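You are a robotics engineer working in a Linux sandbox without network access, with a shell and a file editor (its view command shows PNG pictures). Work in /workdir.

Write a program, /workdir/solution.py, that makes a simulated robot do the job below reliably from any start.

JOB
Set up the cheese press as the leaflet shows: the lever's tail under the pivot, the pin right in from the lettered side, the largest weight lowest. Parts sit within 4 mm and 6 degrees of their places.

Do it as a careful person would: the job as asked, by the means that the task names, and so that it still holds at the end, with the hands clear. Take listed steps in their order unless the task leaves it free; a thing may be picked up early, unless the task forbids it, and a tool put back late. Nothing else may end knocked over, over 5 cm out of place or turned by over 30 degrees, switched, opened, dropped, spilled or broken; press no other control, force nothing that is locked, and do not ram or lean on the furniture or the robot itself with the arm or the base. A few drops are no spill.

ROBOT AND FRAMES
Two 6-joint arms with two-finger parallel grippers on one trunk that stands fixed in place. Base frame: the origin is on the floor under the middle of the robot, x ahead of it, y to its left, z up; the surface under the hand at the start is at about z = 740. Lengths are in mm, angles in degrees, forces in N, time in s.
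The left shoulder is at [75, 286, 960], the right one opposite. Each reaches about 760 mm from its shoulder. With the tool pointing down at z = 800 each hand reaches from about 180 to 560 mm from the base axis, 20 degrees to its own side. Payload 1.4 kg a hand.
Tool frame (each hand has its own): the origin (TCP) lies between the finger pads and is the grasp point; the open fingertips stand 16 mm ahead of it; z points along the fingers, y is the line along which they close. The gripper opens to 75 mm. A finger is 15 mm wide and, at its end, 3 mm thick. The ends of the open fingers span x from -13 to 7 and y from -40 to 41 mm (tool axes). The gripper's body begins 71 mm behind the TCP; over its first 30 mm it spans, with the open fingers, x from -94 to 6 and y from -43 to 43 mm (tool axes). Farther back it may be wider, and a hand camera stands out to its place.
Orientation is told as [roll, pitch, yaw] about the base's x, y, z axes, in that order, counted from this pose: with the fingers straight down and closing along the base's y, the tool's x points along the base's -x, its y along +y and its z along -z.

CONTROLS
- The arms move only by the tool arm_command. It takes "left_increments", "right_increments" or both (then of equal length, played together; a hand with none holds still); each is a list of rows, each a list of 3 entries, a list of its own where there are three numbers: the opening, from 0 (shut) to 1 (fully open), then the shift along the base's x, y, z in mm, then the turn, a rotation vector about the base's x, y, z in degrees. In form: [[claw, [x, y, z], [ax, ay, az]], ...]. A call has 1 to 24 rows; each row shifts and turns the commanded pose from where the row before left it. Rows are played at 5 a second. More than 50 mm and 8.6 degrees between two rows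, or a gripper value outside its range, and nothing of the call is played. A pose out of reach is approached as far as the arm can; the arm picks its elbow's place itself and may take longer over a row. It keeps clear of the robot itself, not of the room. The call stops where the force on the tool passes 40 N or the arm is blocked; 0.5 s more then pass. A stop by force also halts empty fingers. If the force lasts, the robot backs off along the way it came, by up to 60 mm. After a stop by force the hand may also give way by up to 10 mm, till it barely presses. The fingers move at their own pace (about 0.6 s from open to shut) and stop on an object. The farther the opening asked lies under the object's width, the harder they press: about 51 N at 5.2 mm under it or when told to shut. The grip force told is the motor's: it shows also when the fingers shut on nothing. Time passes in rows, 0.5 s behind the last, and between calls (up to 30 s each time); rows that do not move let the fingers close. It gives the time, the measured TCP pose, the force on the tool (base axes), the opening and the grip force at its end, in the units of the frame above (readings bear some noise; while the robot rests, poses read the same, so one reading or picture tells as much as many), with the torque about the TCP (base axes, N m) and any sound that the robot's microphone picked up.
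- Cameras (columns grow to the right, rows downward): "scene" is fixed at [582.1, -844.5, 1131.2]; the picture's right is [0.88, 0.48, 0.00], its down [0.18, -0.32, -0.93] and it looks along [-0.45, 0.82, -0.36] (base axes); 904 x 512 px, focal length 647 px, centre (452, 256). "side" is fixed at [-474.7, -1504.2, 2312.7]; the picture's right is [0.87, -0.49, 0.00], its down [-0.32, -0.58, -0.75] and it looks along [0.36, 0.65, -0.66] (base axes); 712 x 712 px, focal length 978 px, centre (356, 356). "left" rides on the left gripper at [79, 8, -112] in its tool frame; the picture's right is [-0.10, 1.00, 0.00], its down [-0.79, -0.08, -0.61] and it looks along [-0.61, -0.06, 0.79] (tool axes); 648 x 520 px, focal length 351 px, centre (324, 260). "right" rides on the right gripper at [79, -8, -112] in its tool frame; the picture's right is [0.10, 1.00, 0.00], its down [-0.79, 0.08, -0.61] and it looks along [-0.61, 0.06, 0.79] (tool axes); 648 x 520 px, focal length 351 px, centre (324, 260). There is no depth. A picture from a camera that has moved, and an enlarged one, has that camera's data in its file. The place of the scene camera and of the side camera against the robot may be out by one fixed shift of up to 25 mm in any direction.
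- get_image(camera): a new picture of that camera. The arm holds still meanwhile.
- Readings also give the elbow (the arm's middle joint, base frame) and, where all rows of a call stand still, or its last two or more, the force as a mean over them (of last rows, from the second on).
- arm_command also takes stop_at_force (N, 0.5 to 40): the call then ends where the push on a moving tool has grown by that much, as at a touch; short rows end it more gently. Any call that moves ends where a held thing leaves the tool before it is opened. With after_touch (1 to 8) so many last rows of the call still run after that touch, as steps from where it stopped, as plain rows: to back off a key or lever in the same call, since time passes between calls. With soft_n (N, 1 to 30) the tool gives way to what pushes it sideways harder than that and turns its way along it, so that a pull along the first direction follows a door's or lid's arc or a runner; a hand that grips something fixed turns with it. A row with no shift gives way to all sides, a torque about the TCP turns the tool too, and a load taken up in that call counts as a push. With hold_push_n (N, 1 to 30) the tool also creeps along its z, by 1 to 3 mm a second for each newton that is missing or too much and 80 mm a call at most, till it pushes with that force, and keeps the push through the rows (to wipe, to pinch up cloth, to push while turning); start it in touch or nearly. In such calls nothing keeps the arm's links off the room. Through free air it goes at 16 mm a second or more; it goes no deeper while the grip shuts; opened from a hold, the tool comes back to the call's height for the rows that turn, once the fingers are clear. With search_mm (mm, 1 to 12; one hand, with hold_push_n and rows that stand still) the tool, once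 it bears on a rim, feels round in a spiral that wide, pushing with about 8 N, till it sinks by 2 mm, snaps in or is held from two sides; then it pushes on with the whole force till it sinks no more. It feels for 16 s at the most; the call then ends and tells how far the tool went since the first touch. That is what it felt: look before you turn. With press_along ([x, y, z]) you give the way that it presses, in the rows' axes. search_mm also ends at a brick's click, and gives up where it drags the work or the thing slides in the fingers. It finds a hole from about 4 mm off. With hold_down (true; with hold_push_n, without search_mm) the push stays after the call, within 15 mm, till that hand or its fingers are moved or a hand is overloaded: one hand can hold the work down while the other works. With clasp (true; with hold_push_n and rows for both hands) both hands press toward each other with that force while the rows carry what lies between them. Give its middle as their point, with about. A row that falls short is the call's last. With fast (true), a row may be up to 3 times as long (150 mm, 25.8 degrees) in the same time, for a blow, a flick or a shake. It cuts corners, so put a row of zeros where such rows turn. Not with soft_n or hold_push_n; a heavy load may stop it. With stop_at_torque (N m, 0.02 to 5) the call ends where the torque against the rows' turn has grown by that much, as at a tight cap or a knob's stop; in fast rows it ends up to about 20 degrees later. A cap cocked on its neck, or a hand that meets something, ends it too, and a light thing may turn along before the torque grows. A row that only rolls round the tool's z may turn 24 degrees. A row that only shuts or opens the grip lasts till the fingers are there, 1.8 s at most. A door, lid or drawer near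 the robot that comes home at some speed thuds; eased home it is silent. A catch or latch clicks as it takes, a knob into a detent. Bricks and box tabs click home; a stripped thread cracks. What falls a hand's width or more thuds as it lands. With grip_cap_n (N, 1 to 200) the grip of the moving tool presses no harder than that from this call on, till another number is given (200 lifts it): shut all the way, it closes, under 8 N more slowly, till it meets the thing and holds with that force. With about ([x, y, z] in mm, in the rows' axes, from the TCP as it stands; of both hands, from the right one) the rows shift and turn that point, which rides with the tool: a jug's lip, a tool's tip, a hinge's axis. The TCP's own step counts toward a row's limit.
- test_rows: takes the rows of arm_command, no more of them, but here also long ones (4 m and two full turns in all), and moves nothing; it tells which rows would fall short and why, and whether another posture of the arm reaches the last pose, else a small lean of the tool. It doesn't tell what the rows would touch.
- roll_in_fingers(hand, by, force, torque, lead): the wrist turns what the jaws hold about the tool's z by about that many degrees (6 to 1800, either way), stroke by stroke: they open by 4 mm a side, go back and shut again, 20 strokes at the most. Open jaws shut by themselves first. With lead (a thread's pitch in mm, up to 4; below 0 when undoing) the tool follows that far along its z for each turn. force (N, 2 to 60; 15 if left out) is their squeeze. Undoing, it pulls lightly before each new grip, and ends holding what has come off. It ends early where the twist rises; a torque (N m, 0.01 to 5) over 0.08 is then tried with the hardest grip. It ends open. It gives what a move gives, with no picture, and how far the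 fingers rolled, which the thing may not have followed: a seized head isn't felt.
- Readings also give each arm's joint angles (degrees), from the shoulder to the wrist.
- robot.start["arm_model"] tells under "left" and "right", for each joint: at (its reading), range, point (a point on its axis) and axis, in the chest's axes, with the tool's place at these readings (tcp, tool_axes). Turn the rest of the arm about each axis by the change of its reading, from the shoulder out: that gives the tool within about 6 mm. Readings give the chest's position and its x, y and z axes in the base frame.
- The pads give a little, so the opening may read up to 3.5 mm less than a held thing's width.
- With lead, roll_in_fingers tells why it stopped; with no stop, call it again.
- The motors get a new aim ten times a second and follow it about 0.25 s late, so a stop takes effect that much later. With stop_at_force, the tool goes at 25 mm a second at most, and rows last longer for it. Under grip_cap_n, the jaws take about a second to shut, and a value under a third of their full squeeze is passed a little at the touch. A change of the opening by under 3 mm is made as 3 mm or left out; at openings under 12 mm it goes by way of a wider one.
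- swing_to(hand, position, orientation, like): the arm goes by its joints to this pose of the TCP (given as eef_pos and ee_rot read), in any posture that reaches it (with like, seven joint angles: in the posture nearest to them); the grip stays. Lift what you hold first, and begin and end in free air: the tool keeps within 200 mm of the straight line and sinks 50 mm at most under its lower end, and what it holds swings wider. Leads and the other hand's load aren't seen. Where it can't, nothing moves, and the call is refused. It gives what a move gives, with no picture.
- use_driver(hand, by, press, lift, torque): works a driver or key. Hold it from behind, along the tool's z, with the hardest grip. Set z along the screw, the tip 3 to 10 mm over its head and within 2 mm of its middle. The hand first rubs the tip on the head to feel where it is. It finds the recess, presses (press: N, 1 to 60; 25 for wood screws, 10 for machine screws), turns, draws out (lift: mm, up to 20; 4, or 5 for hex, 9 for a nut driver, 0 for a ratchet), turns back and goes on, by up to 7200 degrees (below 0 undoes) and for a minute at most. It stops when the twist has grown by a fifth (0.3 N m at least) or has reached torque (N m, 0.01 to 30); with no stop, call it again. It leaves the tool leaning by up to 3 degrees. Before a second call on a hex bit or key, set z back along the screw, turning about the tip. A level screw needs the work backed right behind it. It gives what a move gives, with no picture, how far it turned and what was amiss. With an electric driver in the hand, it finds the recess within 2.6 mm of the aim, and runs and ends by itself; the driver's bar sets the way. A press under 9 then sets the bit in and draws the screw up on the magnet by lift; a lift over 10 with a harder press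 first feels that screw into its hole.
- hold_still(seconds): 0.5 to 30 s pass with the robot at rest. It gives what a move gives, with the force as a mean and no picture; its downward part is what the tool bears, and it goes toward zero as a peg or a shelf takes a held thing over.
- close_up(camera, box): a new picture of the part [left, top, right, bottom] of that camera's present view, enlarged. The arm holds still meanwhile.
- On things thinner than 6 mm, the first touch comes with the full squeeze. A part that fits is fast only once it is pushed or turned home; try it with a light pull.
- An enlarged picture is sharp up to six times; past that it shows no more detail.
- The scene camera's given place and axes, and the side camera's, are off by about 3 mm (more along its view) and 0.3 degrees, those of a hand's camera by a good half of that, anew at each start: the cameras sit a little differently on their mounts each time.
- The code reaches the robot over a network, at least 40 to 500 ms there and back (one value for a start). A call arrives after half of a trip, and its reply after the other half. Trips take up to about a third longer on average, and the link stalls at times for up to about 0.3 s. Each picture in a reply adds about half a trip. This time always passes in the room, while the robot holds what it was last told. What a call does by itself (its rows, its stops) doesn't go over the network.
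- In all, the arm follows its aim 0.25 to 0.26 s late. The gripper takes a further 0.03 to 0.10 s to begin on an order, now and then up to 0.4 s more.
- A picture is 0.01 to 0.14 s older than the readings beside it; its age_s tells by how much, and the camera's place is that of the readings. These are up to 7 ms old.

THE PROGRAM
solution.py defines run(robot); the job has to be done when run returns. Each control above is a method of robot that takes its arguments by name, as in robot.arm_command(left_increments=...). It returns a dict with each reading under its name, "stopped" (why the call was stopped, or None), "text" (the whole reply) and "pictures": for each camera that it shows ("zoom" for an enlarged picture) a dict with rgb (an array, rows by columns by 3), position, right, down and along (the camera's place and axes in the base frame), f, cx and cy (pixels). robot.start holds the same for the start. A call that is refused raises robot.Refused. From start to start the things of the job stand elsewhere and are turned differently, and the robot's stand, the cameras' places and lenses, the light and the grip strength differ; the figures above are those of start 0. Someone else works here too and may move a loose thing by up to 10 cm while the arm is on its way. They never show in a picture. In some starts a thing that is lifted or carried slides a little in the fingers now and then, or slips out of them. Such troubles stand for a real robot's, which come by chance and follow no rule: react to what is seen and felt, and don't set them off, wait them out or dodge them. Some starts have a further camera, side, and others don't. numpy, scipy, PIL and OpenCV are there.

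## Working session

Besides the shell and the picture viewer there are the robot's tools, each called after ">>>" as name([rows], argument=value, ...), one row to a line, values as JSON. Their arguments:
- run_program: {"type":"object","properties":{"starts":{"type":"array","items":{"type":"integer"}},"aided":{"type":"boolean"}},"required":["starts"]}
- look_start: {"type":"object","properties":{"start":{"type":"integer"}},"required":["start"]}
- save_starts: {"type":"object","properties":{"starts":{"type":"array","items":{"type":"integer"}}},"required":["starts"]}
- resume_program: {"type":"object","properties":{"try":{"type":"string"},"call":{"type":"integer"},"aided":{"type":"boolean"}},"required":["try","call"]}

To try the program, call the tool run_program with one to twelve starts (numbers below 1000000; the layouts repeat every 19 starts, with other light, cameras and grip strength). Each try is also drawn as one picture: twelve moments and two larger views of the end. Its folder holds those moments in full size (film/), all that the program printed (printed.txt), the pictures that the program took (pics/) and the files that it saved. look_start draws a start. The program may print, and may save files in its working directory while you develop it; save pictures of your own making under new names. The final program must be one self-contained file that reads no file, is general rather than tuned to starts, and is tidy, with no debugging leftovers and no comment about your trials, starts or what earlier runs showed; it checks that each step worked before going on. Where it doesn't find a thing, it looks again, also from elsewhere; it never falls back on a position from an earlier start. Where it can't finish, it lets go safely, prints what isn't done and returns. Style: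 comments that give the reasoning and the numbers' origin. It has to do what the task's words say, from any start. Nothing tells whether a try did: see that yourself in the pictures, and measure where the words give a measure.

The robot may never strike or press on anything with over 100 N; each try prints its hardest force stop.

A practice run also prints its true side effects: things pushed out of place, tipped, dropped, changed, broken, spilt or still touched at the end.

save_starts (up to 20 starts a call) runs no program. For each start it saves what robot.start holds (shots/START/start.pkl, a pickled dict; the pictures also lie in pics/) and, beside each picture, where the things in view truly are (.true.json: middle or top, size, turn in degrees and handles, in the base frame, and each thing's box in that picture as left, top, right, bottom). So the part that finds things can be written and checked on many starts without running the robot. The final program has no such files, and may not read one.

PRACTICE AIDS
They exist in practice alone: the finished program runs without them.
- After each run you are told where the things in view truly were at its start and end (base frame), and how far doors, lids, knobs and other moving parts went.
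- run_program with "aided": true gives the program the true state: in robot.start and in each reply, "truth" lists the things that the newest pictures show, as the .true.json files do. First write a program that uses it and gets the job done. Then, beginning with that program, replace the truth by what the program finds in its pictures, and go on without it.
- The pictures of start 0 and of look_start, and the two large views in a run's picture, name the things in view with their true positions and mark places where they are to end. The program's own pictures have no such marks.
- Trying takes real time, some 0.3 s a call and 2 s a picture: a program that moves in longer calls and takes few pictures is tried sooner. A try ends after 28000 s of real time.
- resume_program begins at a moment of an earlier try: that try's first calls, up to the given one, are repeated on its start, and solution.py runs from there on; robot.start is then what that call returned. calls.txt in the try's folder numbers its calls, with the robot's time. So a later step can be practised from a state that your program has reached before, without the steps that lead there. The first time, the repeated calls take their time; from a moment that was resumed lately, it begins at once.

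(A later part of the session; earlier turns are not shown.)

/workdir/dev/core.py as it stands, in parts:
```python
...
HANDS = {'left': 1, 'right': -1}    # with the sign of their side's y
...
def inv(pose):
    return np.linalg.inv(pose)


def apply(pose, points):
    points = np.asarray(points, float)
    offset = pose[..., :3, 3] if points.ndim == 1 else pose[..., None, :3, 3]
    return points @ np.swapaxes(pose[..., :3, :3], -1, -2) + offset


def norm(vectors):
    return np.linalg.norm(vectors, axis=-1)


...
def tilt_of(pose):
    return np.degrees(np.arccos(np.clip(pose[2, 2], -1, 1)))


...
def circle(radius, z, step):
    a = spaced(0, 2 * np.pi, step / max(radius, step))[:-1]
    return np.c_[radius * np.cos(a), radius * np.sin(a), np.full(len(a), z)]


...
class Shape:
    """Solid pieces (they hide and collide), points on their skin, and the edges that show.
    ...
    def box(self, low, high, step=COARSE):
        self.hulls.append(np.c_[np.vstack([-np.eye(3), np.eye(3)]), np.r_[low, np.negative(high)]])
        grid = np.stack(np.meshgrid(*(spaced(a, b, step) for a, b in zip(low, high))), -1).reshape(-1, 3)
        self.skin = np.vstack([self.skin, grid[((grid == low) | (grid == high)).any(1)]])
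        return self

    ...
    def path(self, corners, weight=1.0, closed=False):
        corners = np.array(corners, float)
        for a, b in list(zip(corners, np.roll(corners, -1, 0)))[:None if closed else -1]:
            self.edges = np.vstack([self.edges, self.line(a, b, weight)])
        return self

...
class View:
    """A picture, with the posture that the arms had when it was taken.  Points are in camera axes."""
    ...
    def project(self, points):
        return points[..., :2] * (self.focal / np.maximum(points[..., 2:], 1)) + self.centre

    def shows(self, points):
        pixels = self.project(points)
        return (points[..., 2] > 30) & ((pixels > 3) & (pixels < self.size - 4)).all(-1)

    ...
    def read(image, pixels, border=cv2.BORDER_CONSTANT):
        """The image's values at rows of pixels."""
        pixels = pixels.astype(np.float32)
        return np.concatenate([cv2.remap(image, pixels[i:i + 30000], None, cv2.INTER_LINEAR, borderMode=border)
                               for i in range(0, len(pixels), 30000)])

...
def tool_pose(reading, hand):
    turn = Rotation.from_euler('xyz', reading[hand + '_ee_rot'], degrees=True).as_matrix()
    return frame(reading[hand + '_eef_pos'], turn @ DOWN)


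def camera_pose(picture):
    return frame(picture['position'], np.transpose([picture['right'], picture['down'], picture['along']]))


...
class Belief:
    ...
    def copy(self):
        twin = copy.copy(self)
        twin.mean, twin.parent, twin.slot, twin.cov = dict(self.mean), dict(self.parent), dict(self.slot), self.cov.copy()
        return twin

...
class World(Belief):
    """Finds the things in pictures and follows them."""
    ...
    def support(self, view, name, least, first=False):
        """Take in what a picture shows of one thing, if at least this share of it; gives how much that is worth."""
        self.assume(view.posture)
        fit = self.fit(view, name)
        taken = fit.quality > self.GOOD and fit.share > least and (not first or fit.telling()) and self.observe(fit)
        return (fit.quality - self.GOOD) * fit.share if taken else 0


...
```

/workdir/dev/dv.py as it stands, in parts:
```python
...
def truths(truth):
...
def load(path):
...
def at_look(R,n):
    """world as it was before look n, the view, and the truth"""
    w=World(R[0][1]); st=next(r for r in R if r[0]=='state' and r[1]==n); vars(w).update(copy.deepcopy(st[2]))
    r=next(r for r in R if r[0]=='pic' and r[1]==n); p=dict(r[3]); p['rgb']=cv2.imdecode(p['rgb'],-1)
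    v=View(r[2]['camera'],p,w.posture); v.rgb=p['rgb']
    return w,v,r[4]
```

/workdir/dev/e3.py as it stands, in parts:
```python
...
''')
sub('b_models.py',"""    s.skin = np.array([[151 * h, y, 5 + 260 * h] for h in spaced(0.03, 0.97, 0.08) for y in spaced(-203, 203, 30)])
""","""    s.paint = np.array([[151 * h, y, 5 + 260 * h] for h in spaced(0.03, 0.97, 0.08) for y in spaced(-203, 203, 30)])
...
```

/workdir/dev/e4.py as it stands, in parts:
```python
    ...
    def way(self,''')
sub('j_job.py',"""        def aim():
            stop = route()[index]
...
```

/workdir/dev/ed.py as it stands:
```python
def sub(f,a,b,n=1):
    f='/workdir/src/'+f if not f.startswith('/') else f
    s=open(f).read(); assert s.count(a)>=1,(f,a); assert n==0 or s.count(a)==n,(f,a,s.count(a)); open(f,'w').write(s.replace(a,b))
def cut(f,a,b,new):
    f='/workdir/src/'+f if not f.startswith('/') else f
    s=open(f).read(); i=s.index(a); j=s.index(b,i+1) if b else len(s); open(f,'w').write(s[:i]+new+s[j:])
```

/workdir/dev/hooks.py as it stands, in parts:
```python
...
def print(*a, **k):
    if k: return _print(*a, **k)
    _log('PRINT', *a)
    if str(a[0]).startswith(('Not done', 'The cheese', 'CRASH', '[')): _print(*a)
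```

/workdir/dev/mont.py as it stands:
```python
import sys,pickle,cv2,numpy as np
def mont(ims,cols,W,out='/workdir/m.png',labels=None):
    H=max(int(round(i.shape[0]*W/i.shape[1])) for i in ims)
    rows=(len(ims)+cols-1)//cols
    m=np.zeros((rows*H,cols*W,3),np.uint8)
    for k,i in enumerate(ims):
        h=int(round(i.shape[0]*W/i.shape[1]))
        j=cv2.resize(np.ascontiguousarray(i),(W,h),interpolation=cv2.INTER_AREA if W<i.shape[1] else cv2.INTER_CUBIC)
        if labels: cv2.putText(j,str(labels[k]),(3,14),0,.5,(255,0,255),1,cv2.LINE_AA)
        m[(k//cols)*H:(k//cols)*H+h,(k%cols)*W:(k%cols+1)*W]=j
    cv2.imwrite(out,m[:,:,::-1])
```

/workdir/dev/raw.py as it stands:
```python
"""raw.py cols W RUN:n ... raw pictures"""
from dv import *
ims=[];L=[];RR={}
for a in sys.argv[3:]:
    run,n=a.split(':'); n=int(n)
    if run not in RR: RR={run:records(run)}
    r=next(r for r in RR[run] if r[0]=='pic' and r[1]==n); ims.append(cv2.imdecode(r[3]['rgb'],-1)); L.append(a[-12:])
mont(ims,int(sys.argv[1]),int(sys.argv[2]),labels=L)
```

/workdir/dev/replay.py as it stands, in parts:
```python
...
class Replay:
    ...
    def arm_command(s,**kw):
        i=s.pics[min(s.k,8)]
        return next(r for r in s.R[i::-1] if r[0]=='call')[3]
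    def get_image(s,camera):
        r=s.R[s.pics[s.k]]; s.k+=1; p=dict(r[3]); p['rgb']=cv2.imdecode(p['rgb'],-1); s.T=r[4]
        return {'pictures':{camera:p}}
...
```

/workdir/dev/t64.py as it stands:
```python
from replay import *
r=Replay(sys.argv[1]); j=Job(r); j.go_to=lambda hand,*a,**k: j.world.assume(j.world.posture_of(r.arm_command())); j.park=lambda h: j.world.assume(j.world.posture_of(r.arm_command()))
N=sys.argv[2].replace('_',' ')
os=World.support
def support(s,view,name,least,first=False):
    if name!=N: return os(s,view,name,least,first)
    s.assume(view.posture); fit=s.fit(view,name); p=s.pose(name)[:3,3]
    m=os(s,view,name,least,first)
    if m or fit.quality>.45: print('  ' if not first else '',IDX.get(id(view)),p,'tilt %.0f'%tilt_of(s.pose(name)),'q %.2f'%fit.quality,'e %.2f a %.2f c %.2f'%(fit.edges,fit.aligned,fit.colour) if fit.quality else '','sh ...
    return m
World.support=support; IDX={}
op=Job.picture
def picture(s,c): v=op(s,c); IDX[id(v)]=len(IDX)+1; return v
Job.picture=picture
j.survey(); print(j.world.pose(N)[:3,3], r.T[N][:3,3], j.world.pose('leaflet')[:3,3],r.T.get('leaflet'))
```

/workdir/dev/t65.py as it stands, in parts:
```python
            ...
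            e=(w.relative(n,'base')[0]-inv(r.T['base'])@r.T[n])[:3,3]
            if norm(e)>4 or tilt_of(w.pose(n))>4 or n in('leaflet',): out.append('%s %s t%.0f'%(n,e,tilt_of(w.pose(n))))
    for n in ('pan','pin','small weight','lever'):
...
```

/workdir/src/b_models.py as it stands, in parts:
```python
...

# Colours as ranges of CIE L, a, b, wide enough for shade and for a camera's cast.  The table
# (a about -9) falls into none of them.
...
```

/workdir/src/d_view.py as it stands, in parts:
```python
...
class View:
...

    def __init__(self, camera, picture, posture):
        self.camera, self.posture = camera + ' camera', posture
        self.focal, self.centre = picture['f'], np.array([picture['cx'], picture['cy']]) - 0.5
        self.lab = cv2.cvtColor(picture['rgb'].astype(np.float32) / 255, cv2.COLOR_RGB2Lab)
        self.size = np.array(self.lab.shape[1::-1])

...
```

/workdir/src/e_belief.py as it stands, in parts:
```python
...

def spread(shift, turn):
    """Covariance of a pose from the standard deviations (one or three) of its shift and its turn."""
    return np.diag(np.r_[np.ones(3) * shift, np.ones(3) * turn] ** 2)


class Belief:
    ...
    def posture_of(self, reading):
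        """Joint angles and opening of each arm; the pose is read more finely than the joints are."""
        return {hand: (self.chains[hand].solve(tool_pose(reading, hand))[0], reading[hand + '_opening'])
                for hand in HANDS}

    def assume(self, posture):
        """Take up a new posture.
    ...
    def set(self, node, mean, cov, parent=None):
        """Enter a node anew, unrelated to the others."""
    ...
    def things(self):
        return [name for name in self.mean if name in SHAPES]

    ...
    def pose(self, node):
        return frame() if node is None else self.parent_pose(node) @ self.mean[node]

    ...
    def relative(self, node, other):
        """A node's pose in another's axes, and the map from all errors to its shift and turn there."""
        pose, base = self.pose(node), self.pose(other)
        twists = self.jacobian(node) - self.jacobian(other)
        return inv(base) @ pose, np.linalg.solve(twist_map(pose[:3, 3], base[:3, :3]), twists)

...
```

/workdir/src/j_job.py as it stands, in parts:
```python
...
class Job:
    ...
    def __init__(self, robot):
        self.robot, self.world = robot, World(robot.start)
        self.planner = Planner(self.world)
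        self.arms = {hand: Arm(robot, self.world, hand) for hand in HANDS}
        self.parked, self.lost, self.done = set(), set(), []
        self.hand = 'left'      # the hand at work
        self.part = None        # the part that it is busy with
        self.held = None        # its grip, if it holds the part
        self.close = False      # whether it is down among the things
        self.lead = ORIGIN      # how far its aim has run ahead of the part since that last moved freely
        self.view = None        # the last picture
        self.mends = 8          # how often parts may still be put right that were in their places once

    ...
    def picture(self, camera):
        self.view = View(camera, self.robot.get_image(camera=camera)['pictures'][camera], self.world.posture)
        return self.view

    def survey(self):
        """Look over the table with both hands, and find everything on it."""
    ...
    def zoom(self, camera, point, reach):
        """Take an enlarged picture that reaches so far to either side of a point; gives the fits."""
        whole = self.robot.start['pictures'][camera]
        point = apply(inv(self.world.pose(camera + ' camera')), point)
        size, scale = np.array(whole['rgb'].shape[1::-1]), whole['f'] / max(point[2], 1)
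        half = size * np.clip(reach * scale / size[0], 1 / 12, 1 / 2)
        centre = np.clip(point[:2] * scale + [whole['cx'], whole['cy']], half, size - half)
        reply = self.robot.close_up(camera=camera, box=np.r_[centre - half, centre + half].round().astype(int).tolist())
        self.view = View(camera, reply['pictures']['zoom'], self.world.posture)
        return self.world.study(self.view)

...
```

```bash
cd /workdir/dev; export OMP_NUM_THREADS=1; cat > t74.py <<'E'
import pickle,numpy as np,cv2
np.set_printoptions(suppress=True,precision=1,linewidth=200)
D=pickle.load(open('/tmp/colours.pkl','rb'))
lab=lambda c: cv2.cvtColor(np.float32(c)[None]/255,cv2.COLOR_RGB2Lab)[0]
names=['plunger','base','left board','right board']
for n in names:
    M=np.array([np.median(lab(d[n]),0) for r,k,c,d in D if n in d and c!='scene'])
    print('%-13s'%n,len(M),*[np.percentile(M[:,i],[0,5,50,95,100]) for i in range(3)])
print()
for r,k,c,d in D[:27]: print(r[4:],k,c[0],*['%s %s'%(n[:4],np.median(lab(d[n]),0)) for n in ('hand','table','mold','pan','large weight') if n in d])
from dv import *
import glob,os
for run in ['024_start30']+[os.path.basename(p) for p in sorted(glob.glob('../runs/025_*'))]:
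    R=[]
    with open(f'/workdir/runs/{run}/rec.pkl','rb') as f:
        while sum(r[0]=='pic' for r in R)<9: R.append(pickle.load(f))
    o=[]
    for r in [r for r in R if r[0]=='pic'][:8]:
        rgb=cv2.imdecode(r[3]['rgb'],-1); H,W=rgb.shape[:2]; o.append(np.median(lab(rgb[int(.83*H):int(.97*H):4,int(.3*W):int(.7*W):4].reshape(-1,3)),0))
    print(run,*[x.round().astype(int) for x in o])
E
python3 t74.py
```

```text
plunger       85 [30.1 40.7 68.3 81.3 91.5] [-4.  -1.7  1.5  4.9  6.8] [-2.1 15.5 21.2 26.8 28.7]
base          194 [49.7 55.7 70.7 84.3 91.3] [-3.3 -2.   1.3  5.   8.3] [12.6 16.3 21.9 27.  28.2]
left board    98 [43.5 45.8 54.7 70.8 74.4] [-1.2 -0.2  2.5  6.7  7.7] [12.2 14.9 19.5 24.5 26.9]
right board   102 [39.4 47.4 69.7 79.7 89. ] [-3.2 -2.2  0.5  2.5  4. ] [12.5 14.  19.9 24.6 25.7]

start0 1 r hand [42.5  1.  -4.1] tabl [73.6 -4.9 -2.5]
start0 2 r hand [57.1  0.9 -4.9] tabl [79.2 -4.8 -2.7] mold [84.5  0.2  0.9] larg [47.9  1.7 -2.8]
start0 3 r hand [48.6  0.9 -4.5] tabl [73.1 -5.  -2.2] mold [80.9  0.5  2.9]
start0 4 r hand [43.   0.9 -4.2] tabl [67.3 -5.1 -2.1] mold [65.   0.5  2.8] pan [56.8  1.3  0.5]
start0 5 l hand [29.5  1.1  0. ] tabl [63.4 -5.2  2.8]
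start0 6 l hand [24.   1.   0.2] tabl [63.3 -5.2  2.6] pan [79.7  1.7  2.8]
start0 7 l hand [35.6  1.2  0. ] tabl [65.2 -5.6  3.1] pan [66.5  1.2  2.5]
start0 8 l hand [27.2  1.1  0.1] tabl [61.5 -4.4  2.7] pan [49.5  0.9  3. ]
start0 9 s tabl [64.8 -5.7  2.2] mold [84.2 -0.1  4.5] pan [64.6  0.6  3.3] larg [42.4  1.  -0.6]
start10 1 r hand [26.2  0.3  0.9] tabl [62.5 -5.7  2.9] mold [71.4 -0.6  6.7] larg [33.8  0.9  1.6]
start10 2 r hand [45.5  0.   1.3] tabl [61.9 -5.4  2.6] mold [71.5 -0.3  4.8] larg [31.4  1.   1. ]
start10 3 r hand [37.7  0.1  1.1] tabl [51.2 -5.7  3.4] mold [64.3 -0.4  4.3] larg [30.6  1.1  2.3]
start10 4 r hand [39.2  0.2  1.1] tabl [57.6 -6.6  3.8] mold [70.2 -0.2  8.3] pan [58.3 -0.1  3.5]
start10 5 l hand [17.7  0.6  0.5] tabl [46.8 -5.2  3. ] pan [42.9  1.   3.3]
start10 6 l hand [17.3  0.5  0.9] tabl [41.8 -5.   3.1] pan [72.8  0.6  0.6]
start10 7 l hand [19.1  0.5  1. ] tabl [42.   0.1  3.4] pan [51.1  0.7  1.6]
start10 8 l hand [15.8  0.5  1.1] tabl [37.2 -4.   3.1] mold [52.5  0.2  6. ] pan [42.4 -0.2  2.6]
start10 9 s tabl [68.3 -5.1  2.7] mold [78.2  0.4  4.2] pan [56.6  0.7  3.4] larg [36.7  1.2  0.8]
start11 1 r hand [26.  -0.8 -6.3] tabl [56.2 -8.  -6.9] mold [75.3 -3.7 -1.3] larg [35.  -0.7 -4.3]
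start11 2 r hand [44.3 -1.6 -8.5] tabl [63.8 -8.7 -7.1] mold [80.5 -2.8 -4.2] larg [32.5 -0.7 -4.2]
start11 3 r hand [40.8 -1.5 -7.5] tabl [59.4 -8.8 -6.2] mold [76.5 -2.5 -0.6] pan [48.9 -3.8 -6.2]
start11 4 r hand [39.6 -1.2 -7.2] tabl [53.3 -8.2 -5.8] pan [62.9 -2.3 -7.2]
start11 5 l hand [25.5  0.1 -4. ] tabl [60.5 -7.9 -4. ] pan [71.3 -0.3 -4.1]
start11 6 l hand [22.5  0.1 -4. ] tabl [61.5 -7.8 -4.1] pan [71.7  1.5  3.7]
start11 7 l hand [22.2 -0.  -3.7] tabl [56.6 -7.5 -3.7] pan [71.4  0.2 -4.6]
start11 8 l hand [21.1  0.1 -3.5] tabl [53.6 -7.2 -3.6] pan [56.  -1.1 -3.9]
start11 9 s tabl [56.8 -7.8 -5. ] mold [71.7 -1.7  0. ] larg [25.5 -0.  -4.3]
024_start30 [30 -2 -5] [46 -3 -8] [46 -3 -7] [40 -2 -6] [24  0 -2] [24  0 -2] [21  0 -2] [24  0 -2]
025_start100 [32  0 -3] [49 -1 -3] [45  0 -3] [43  0 -3] [23  0 -2] [18  0 -2] [23  0 -2] [20  0 -2]
025_start101 [31  0 -5] [50  0 -6] [50  0 -6] [51  0 -6] [32 -1 -7] [32 -1 -7] [33 -1 -7] [30 -1 -7]
025_start102 [40  0 -2] [61  0 -2] [56  0 -2] [55  0 -2] [33  0 -1] [31  0 -1] [35  0 -1] [33  0 -1]
025_start103 [30 -1  0] [48 -2  0] [45 -2  0] [42 -2  0] [22 -1 -1] [22 -1 -1] [22 -1 -1] [23 -1 -1]
025_start104 [32  0 -7] [57 -1 -9] [52 -1 -9] [53 -1 -8] [36  0 -6] [31  0 -5] [39  0 -7] [38  0 -7]
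025_start105 [32  1  3] [55  1  3] [53  1  4] [47  1  3] [27 -1 -2] [23 -1 -1] [28 -2 -1] [26 -1 -1]
025_start106 [31 -1 -2] [49 -1 -3] [49 -2 -4] [44 -1 -3] [22 -1 -3] [20 -1 -3] [25 -1 -3] [26 -1 -3]
025_start107 [29  1  0] [48  1  0] [47  1  0] [45  1  0] [22  0  0] [21  0  0] [24  0  0] [23  0  0]
025_start108 [30  2  1] [52  3  2] [48  2  2] [51  2  2] [26  0 -2] [27 -1 -2] [29 -1 -3] [29 -1 -2]
025_start109 [24  0  1] [41 -1  1] [37 -1  1] [34 -1  1] [22 -1  0] [21 -1  0] [24 -1  0] [28 -1  0]
025_start110 [35  0 -3] [51  0 -3] [48  0 -3] [48  0 -3] [27  0 -3] [24  0 -2] [33  1 -3] [32  0 -3]
025_start111 [29  0 -2] [53 -1 -3] [49 -1 -3] [47  0 -3] [28  1 -2] [21  0 -1] [26  0 -2] [29  1 -2]
```

```bash
cd /workdir/dev; export OMP_NUM_THREADS=1; cat ed.py; cat > t75.py <<'E'
"""white reference from the start pictures: projected hand bodies"""
from dv import *
import glob,os
np.set_printoptions(suppress=True,precision=2,linewidth=200)
D=pickle.load(open('/tmp/colours.pkl','rb'))
lab=lambda c: cv2.cvtColor(np.float32(c).reshape(1,-1,3)/255,cv2.COLOR_RGB2Lab)[0]
G={}; ims=[]
for run in sorted({d[0] for d in D})+['024_start30']:
    st=pickle.load(open(f'/workdir/runs/{run}/rec.pkl','rb'))[1]
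    for cam in ('left','right','scene'):
        p=st['pictures'][cam]; v=View(cam,p,None)
        body=Shape().box([-60,-25,-95],[0,25,-70],5).skin
        pts=np.vstack([apply(inv(camera_pose(p))@tool_pose(st,h),body) for h in HANDS if cam in(h,'scene')]); pts=pts[v.shows(pts)]
        px=v.project(pts); c=v.read(p['rgb'].astype(np.float32),px[None])[0] if len(px) else np.ones((1,3))
        r=np.median((c+1)/(c+1).mean(1,keepdims=True),0); G[run,cam]=1/r
        if run.endswith(('30','11','t0')):
            print(run,cam,len(px),r,np.median(c,0)); im=p['rgb'].copy()
            for u in px[::3]: cv2.circle(im,tuple(u.astype(int)),1,(255,0,0),-1)
            ims.append(im)
mont(ims,3,600)
for scene in (0,1):
  for n in ['hand','table','mold','pan','leaflet','large weight','plate','follower','lever','plunger','base','left board','right board']:
    S=[(d[n],G[r,c]) for r,k,c,d in D if n in d and (c=='scene')==scene]
    if not S: continue
    A=np.array([np.median(lab(x),0) for x,g in S]); B=np.array([np.median(lab(x*g),0) for x,g in S])
    print('%-13s'%n,len(A),*[np.percentile(M[:,i],[0,5,50,95,100]).round(1) for i in (1,2) for M in (A,B)])
E
python3 t75.py
```

```text
def sub(f,a,b,n=1):
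    f='/workdir/src/'+f if not f.startswith('/') else f
    s=open(f).read(); assert s.count(a)>=1,(f,a); assert n==0 or s.count(a)==n,(f,a,s.count(a)); open(f,'w').write(s.replace(a,b))
def cut(f,a,b,new):
    f='/workdir/src/'+f if not f.startswith('/') else f
    s=open(f).read(); i=s.index(a); j=s.index(b,i+1) if b else len(s); open(f,'w').write(s[:i]+new+s[j:])
021_start0 left 217 [1.02 0.98 1.  ] [77.98 75.08 76.84]
021_start0 right 214 [0.97 0.98 1.05] [101.58 103.51 110.97]
021_start0 scene 924 [1. 1. 1.] [109.91 109.55 108.62]
021_start11 left 211 [0.93 0.98 1.09] [47.78 51.   56.7 ]
021_start11 right 212 [0.88 0.99 1.13] [73.44 82.18 93.02]
021_start11 scene 924 [0.91 1.   1.1 ] [66.84 73.55 80.38]
023_start0 left 217 [1.02 0.98 1.  ] [77.98 75.08 76.84]
023_start0 right 214 [0.97 0.98 1.05] [101.58 103.51 110.97]
023_start0 scene 924 [1. 1. 1.] [109.91 109.55 108.62]
024_start30 left 211 [0.96 0.98 1.06] [51.9  53.93 57.53]
024_start30 right 215 [0.88 1.01 1.11] [74.19 84.88 93.94]
024_start30 scene 924 [0.99 0.99 1.02] [113.14 113.64 116.14]
hand          208 [-2.6 -1.5  0.1  1.2  1.9] [-0.6 -0.4 -0.1  0.1  0.1] [-8.5 -4.4 -0.6  1.5  2.5] [-0.6 -0.1  0.3  0.7  0.8]
table         208 [-9.3 -8.1 -5.9 -0.4  0.5] [-8.6 -8.2 -6.3 -0.4 -0. ] [-7.1 -3.   1.5  4.5  5.5] [-0.1  1.3  2.8  4.3  5.5]
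mold          96 [-3.7 -2.5 -0.2  1.   1.4] [-2.3 -1.4 -0.6  1.8  2.1] [-4.2  0.4  5.1  8.6 10.9] [ 2.   2.6  7.1 10.9 12.8]
pan           110 [-3.8 -2.2 -0.   2.5  3.3] [-1.9 -1.3 -0.2  1.6  2.8] [-7.2 -3.6  1.2  6.   9.8] [-2.  -0.5  3.1  7.2 14.3]
leaflet       150 [-2.4 -2.2  0.3  2.4  3.4] [-1.9 -1.2 -0.2  1.8  2.3] [-4.7 -0.6  3.2  6.8  9.2] [-0.5  1.5  5.   9.8 14.4]
large weight  65 [-2.1 -1.   0.9  1.8  2. ] [0.2 0.4 0.7 1.  1.3] [-4.3 -2.8  0.6  4.3  5.4] [-1.2 -0.2  1.1  4.3  6.9]
plate         100 [-2.3  0.5  2.2  4.5  6.8] [-1.5 -0.3  1.7  3.   3.4] [-37.8 -32.4 -25.  -20.3 -19. ] [-33.5 -28.9 -23.7 -20.2 -18.9]
follower      103 [ 5.9  9.5 15.4 19.4 22.2] [ 6.5  8.7 15.8 20.  22.5] [ 9.5 13.4 24.7 30.2 32.8] [12.6 14.3 26.2 31.6 33.9]
lever         67 [ 9.7 10.4 13.1 18.2 19.3] [ 9.6 11.4 13.5 16.3 18.1] [17.1 17.5 21.8 27.8 29. ] [18.6 19.1 22.6 28.1 30.7]
plunger       85 [-4.  -1.7  1.5  4.9  6.8] [-3.7 -0.5  1.7  4.8  7.2] [-2.1 15.5 21.2 26.8 28.7] [-0.1 17.6 22.8 27.9 30.1]
base          194 [-3.3 -2.   1.3  5.   8.3] [-2.  -0.8  1.4  4.4  7. ] [12.6 16.3 21.9 27.  28.2] [16.1 19.1 23.  28.7 30.2]
left board    98 [-1.2 -0.2  2.5  6.7  7.7] [-1.   0.6  3.   4.7  6. ] [12.2 14.9 19.5 24.5 26.9] [15.  16.6 20.5 26.3 28.3]
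right board   102 [-3.2 -2.2  0.5  2.5  4. ] [-1.9 -1.1  0.7  3.   4.8] [12.5 14.  19.9 24.6 25.7] [13.6 16.8 21.4 26.2 27.8]
table         24 [-8.3 -8.1 -5.3 -1.1  1.3] [-7.2 -6.6 -5.4  0.6  0.8] [-5.  -2.   0.9  3.7  4.1] [0.5 0.8 1.9 3.1 3.7]
mold          25 [-2.4 -2.3 -0.4  2.3  2.7] [-1.6 -1.   0.2  1.9  2.4] [-0.5 -0.4  3.7  6.7  7.9] [ 1.4  1.7  3.5  5.9 10.7]
pan           23 [-1.8 -1.7  0.5  3.3  3.9] [-0.3 -0.1  1.   1.5  1.9] [-0.   0.1  2.7  7.5  8.7] [0.2 0.9 3.3 5.6 8.5]
leaflet       24 [-4.7 -2.6 -0.7  1.9  2.9] [-2.5 -2.   0.2  1.8  1.9] [-2.  -0.4  2.9  6.   7.1] [0.8 2.3 3.8 5.8 8.3]
large weight  25 [-1.2 -1.1  0.6  2.3  2.5] [0.5 0.5 0.8 1.1 1.1] [-4.3 -3.5 -0.6  1.6  2.2] [-1.3 -1.1 -0.5  0.2  0.8]
plate         24 [0.7 0.8 2.5 3.9 4.3] [0.9 1.7 2.4 3.5 3.8] [-35.7 -30.5 -24.  -13.  -10.5] [-34.8 -28.  -23.3 -13.5 -12.1]
follower      25 [13.7 14.  16.9 20.3 22. ] [13.  13.7 18.  20.1 20.7] [21.  21.2 25.4 28.5 30.7] [20.1 21.1 26.2 29.1 30.8]
lever         24 [ 4.   4.5 10.1 14.8 17.5] [ 6.5  7.2 10.7 14.  14.4] [ 8.7  9.6 15.5 21.6 22.2] [10.5 11.3 15.9 20.8 22.5]
plunger       25 [-3.3 -3.1  0.7  6.3  7. ] [-0.3  0.   1.8  4.1  5.1] [11.1 14.4 20.6 24.3 28.3] [15.5 16.8 20.8 25.7 25.8]
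base          25 [-2.5 -1.1  1.   5.3  7.5] [0.3 0.4 2.2 4.  5.3] [15.8 18.6 21.8 26.2 26.4] [19.  19.9 23.  25.8 27.2]
left board    24 [0.2 0.3 3.6 7.  8.6] [3.1 3.2 4.1 5.2 5.3] [ 9.1 11.7 19.5 23.5 25.8] [11.2 13.5 19.2 23.1 26.6]
right board   25 [-3.4 -2.3  0.3  5.   6. ] [-1.  -0.4  1.2  3.   4.6] [14.6 17.5 21.7 25.9 28.3] [18.8 19.2 22.7 25.7 25.8]
```

View /workdir/m.png

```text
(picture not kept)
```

```bash
cd /workdir/dev; export OMP_NUM_THREADS=1; cat > /tmp/e1.py <<'E'
from ed import *
sub('d_view.py','''    def __init__(self, camera, picture, posture):
        self.camera, self.posture = camera + ' camera', posture
        self.focal, self.centre = picture['f'], np.array([picture['cx'], picture['cy']]) - 0.5
        self.lab = cv2.cvtColor(picture['rgb'].astype(np.float32) / 255, cv2.COLOR_RGB2Lab)
''','''    def __init__(self, camera, picture, posture, cast=1.0):
        self.camera, self.posture = camera + ' camera', posture
        self.focal, self.centre = picture['f'], np.array([picture['cx'], picture['cy']]) - 0.5
        self.lab = cv2.cvtColor(np.float32(picture['rgb'] / cast / 255).clip(0, 1), cv2.COLOR_RGB2Lab)
''')
sub('e_belief.py','''def spread(shift, turn):''','''def cast_of(start, camera):
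    """How strongly a camera shows red, green and blue, told by the grey bodies of the hands."""
    picture, body = start['pictures'][camera], Shape().box([-60, -25, -95], [0, 25, -70]).skin
    view = View(camera, picture, None)
    points = np.vstack([apply(inv(camera_pose(picture)) @ tool_pose(start, hand), body)
                        for hand in HANDS if camera in (hand, 'scene')])
    if view.shows(points).sum() < 100:
        return 1.0
    greys = view.read(picture['rgb'], view.project(points[view.shows(points)])[None])[0] + 1.0
    return np.median(greys / greys.mean(1, keepdims=True), 0)


def spread(shift, turn):''')
sub('j_job.py','''        self.parked, self.lost, self.done = set(), set(), []
''','''        self.casts = {camera: cast_of(robot.start, camera) for camera in (*HANDS, 'scene')}
        self.parked, self.lost, self.done = set(), set(), []
''')
sub('j_job.py','''        self.view = View(camera, self.robot.get_image(camera=camera)['pictures'][camera], self.world.posture)
''','''        picture = self.robot.get_image(camera=camera)['pictures'][camera]
        self.view = View(camera, picture, self.world.posture, self.casts[camera])
''')
sub('j_job.py',"reply['pictures']['zoom'], self.world.posture)","reply['pictures']['zoom'], self.world.posture, self.casts[camera])")
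cut('b_models.py','# Colours as ranges','ANY = ','''# Colours as ranges of CIE L, a, b once a camera's cast is taken out, wide enough for shade and for
# what a thing reflects.  The table (a about -6) falls into none of them.
WOOD, GREY = ((25, 100), (-5, 14), (9, 45)), ((30, 100), (-4, 6), (-9, 16))
IRON, BROWN = ((8, 80), (-3.5, 5), (-9, 9)), ((12, 88), (5, 45), (5, 55))
BLUE, BRASS = ((8, 80), (-12, 25), (-70, -11)), ((20, 100), (-18, 18), (30, 95))
''')
sub('/workdir/dev/dv.py',"v=View(r[2]['camera'],p,w.posture)","v=View(r[2]['camera'],p,w.posture,cast_of(R[0][1],r[2]['camera']))")
E
PYTHONPATH=. python3 /tmp/e1.py; cd ..; python3 build.py dev/hooks.py; cd dev; cat > t76.py <<'E'
"""t76.py RUN...: offline survey with the merit of every find"""
from replay import *
M={}
def find(s,name,views,searches,*a,**k):
    t=time.process_time(); r=_find(s,name,views,searches,*a,**k); m=0
    if r:
        tw=s.copy(); m=sum(tw.support(v,name,.15) for v in views); 
    M[name]=m,time.process_time()-t
    return r
_find=World.find; World.find=find
for run in sys.argv[1:]:
    r=Replay(run); j=Job(r); j.go_to=lambda hand,*a,**k: j.world.assume(j.world.posture_of(r.arm_command())); j.park=lambda h: j.world.assume(j.world.posture_of(r.arm_command()))
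    M.clear(); t=time.process_time(); j.survey(); w=j.world; out=[]
    T=dict(truths(r.start['truth']),**r.T)
    for n in w.things():
        if n in T and n!='base':
            e=(w.relative(n,'base')[0]-inv(T['base'])@T[n])[:3,3]
            if norm(e)>(15 if n=='leaflet' else 4.5) or tilt_of(w.pose(n))>5: out.append('%s %s t%.0f'%(n,e,tilt_of(w.pose(n))))
    print(run[4:].replace('start',''),'%.0fs'%(time.process_time()-t),' '.join('%s%.0f'%(n[:2] if 'board' not in n else n[0]+'B',10*m) for n,(m,_) in M.items()),j.lost or '','; '.join(out),flush=True)
    pickle.dump((w.mean,w.parent,w.slot,w.cov,w.posture),open(f'/tmp/sv_{run}.pkl','wb'))
E
cat > surveys.txt <<E
$(ls ../runs | grep -E '^02[345]_' | tr '\n' ' ') 021_start3 021_start5 021_start6 022_start8 021_start11
E
L=($(cat surveys.txt)); echo ${#L[@]}; (python3 t76.py ${L[@]:0:19} > /tmp/sa.txt 2>&1 &) ; (python3 t76.py ${L[@]:19} > /tmp/sb.txt 2>&1 &); sleep 560; cat /tmp/sa.txt /tmp/sb.txt
```

```text
37
0 40s mo6 fo8 pa6 pl8 le4 ba9 rB5 lB5 le11 la3 me7 sm3 pi3 pl5 ho3  small weight [-0.8 -2.7  0.5] t32
1 62s mo10 fo6 pa6 pl6 le3 ba12 rB8 lB4 le10 la8 me7 sm5 pi7 pl2 ho1  
10 64s mo7 fo5 pa10 pl6 le4 ba11 rB7 lB4 le5 la7 me6 sm1 pi6 pl1 ho1  leaflet [ 4.4 15.5 -1. ] t0
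12 51s mo11 fo6 pa7 pl5 le4 ba9 rB7 lB4 le6 la8 me5 sm7 pi7 pl3 ho7  
13 42s mo10 fo8 pa7 pl7 le4 ba11 rB6 lB4 le9 la9 me8 sm4 pi8 pl3 ho1  
14 54s mo6 fo6 pa6 pl7 le5 ba11 rB6 lB6 le9 la6 me5 sm3 pi2 pl3 ho2  
15 40s mo6 fo4 pa13 pl7 le7 ba9 rB6 lB6 le7 la6 me6 sm2 pi5 pl4 ho2  
16 33s mo5 fo9 pa9 pl6 le6 ba13 rB6 lB6 le8 la7 me6 sm4 pi6 pl5 ho7  
17 35s mo5 fo6 pa7 pl11 le7 ba11 rB5 lB6 le8 la5 me7 sm6 pi2 pl4 ho1  
2 33s mo8 fo6 pa9 pl5 le4 ba9 rB5 lB5 le6 la6 me5 sm2 pi6 pl4 ho8  
4 43s mo7 fo7 pa11 pl9 le6 ba10 rB6 lB6 le6 la7 me7 sm6 pi5 pl4 ho3  
7 34s mo5 fo8 pa6 pl10 le7 ba10 rB5 lB6 le9 la5 me7 sm5 pi3 pl6 ho7  
37 57s mo7 fo11 pa4 pl7 le2 ba7 rB7 lB4 le8 la7 me8 sm6 pi5 pl2 ho9  
100 67s mo8 fo7 pa5 pl6 le4 ba12 rB8 lB5 le6 la9 me7 sm3 pi6 pl3 ho2  plate [ 2.2  1.8 -1.3] t7; leaflet [-1.7 89.1  0.1] t0
101 44s mo11 fo9 pa6 pl6 le4 ba9 rB6 lB4 le7 la9 me8 sm7 pi8 pl4 ho4  
102 33s mo5 fo6 pa6 pl10 le6 ba9 rB5 lB6 le9 la6 me6 sm4 pi3 pl4 ho6  
103 38s mo5 fo7 pa8 pl9 le7 ba10 rB6 lB6 le7 la5 me6 sm5 pi2 pl1 ho8  
104 42s mo4 fo6 pa8 pl8 le6 ba12 rB5 lB6 le8 la6 me5 sm4 pi2 pl2 ho5  
105 38s mo8 fo8 pa10 pl7 le4 ba10 rB8 lB4 le8 la9 me9 sm4 pi8 pl4 ho3  
106 37s mo6 fo7 pa8 pl10 le5 ba10 rB6 lB6 le6 la6 me6 sm3 pi3 pl4 ho10  
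107 51s mo12 fo8 pa6 pl6 le3 ba10 rB8 lB4 le7 la9 me6 sm8 pi8 pl5 ho8  
108 59s mo11 fo7 pa7 pl7 le4 ba11 rB6 lB4 le5 la9 me7 sm3 pi8 pl3 ho2  leaflet [-94.3  -0.3  -0.5] t0
109 43s mo6 fo8 pa6 pl7 le5 ba11 rB6 lB6 le9 la6 me6 sm3 pi3 pl4 ho2  
```

```bash
cd /workdir/dev; sleep 240; pgrep -fa t76; tail -n +13 /tmp/sa.txt; tail -n +12 /tmp/sb.txt
```

```text
22 35s mo7 fo5 pa13 pl8 le7 ba7 rB6 lB6 le7 la6 me5 sm5 pi5 pl4 ho2  
24 49s mo9 fo11 pa6 pl8 le4 ba13 rB8 lB5 le4 la12 me8 sm5 pi9 pl5 ho2  pan [ 4.6  2.7 -1.2] t0; plate [ 3.3  2.4 -1.7] t7; lever [4.5 1.8 1. ] t0; left board [ 4.5  1.  -1.9] t0; leaflet [ 1.2 52.6 -2.1] t0
25 52s mo10 fo8 pa7 pl6 le3 ba9 rB6 lB4 le4 la9 me7 sm6 pi8 pl4 ho2  
27 41s mo6 fo8 pa6 pl9 le6 ba11 rB6 lB6 le8 la6 me6 sm6 pi3 pl3 ho9  
28 32s mo5 fo7 pa9 pl8 le5 ba11 rB5 lB6 le9 la7 me6 sm5 pi3 pl4 ho6  
30 34s mo6 fo9 pa10 pl11 le6 ba10 rB6 lB6 le8 la7 me7 sm4 pi3 pl4 ho10  
31 46s mo9 fo5 pa9 pl6 le4 ba9 rB7 lB5 le4 la8 me6 sm7 pi7 pl3 ho7  leaflet [-90.9   8.4  -1. ] t0
110 51s mo5 fo4 pa12 pl7 le6 ba7 rB5 lB5 le6 la6 me6 sm2 pi5 pl3 ho2  
111 48s mo6 fo7 pa9 pl7 le6 ba11 rB5 lB6 le5 la6 me6 sm3 pi5 pl3 ho6  leaflet [-88.3  -4.7  -0.6] t0
3 39s mo7 fo5 pa11 pl7 le6 ba8 rB5 lB6 le4 la5 me5 sm4 pi5 pl3 ho2  
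5 64s mo7 fo7 pa6 pl8 le0 ba9 rB7 lB6 le4 la9 me7 sm4 pi5 pl2 ho2 {'lever'} pan [ 3.8  3.4 -1.4] t0; plate [ 2.6  3.4 -1.9] t7; left board [ 4.1  1.8 -1.2] t0; leaflet [ 0.2 71.4 -1.8] t0
6 55s mo9 fo7 pa8 pl7 le4 ba8 rB6 lB1 le4 la9 me8 sm6 pi7 pl3 ho3  left board [306.5  78.3  -0.9] t0
8 44s mo6 fo7 pa6 pl9 le6 ba10 rB6 lB6 le7 la5 me6 sm4 pi2 pl2 ho8  
11 37s mo5 fo7 pa9 pl11 le6 ba9 rB6 lB6 le8 la6 me6 sm3 pi2 pl4 ho8  
```

```bash
cd /workdir/dev; export OMP_NUM_THREADS=1; (timeout 200 python3 t64.py 021_start5 lever > /tmp/a.txt 2>&1 &); timeout 200 python3 t64.py 021_start6 left_board 2>&1 | head -30; sleep 15; echo; head -50 /tmp/a.txt; python3 raw.py 4 480 $(for i in 5 6 7 8; do echo 021_start5:$i; done) $(for i in 5 6 7 8; do echo 021_start6:$i; done)
```

```text
 6 [467.8  13.9 740. ] tilt 0 q 0.57 e 0.30 a 0.84 c 0.88 sh 0.06 len 178 m 0.00
 6 [440.  -0. 740.] tilt 0 q 0.60 e 0.32 a 0.88 c 0.84 sh 0.03 len 82 m 0.00
 7 [147.8 236.5 740. ] tilt 0 q 0.63 e 0.62 a 0.63 c 0.53 sh 0.44 len 385 m 0.06
   8 [149.2 243.  740. ] tilt 0 q 0.57 e 0.56 a 0.58 c 0.48 sh 0.32 len 349 m 0.02
 7 [412.2   0.  740. ] tilt 0 q 0.48 e 0.73 a 0.75 c 0.05 sh 0.40 len 207 m 0.00
 8 [147.8 153.  740. ] tilt 0 q 0.68 e 0.66 a 0.70 c 0.51 sh 0.41 len 368 m 0.07
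 8 [147.8 167.  740. ] tilt 0 q 0.67 e 0.64 a 0.69 c 0.49 sh 0.40 len 367 m 0.07
 8 [147.8 111.3 740. ] tilt 0 q 0.50 e 0.51 a 0.49 c 0.48 sh 0.41 len 517 m 0.00
[148.2 236.8 739.8] [434. 369. 740.] [622.9 107.3 740.7] [[  1.    0.    0.  625.5]
 [  0.    1.    0.  107. ]
 [  0.    0.    1.  740.5]
 [  0.    0.    0.    1. ]]
```

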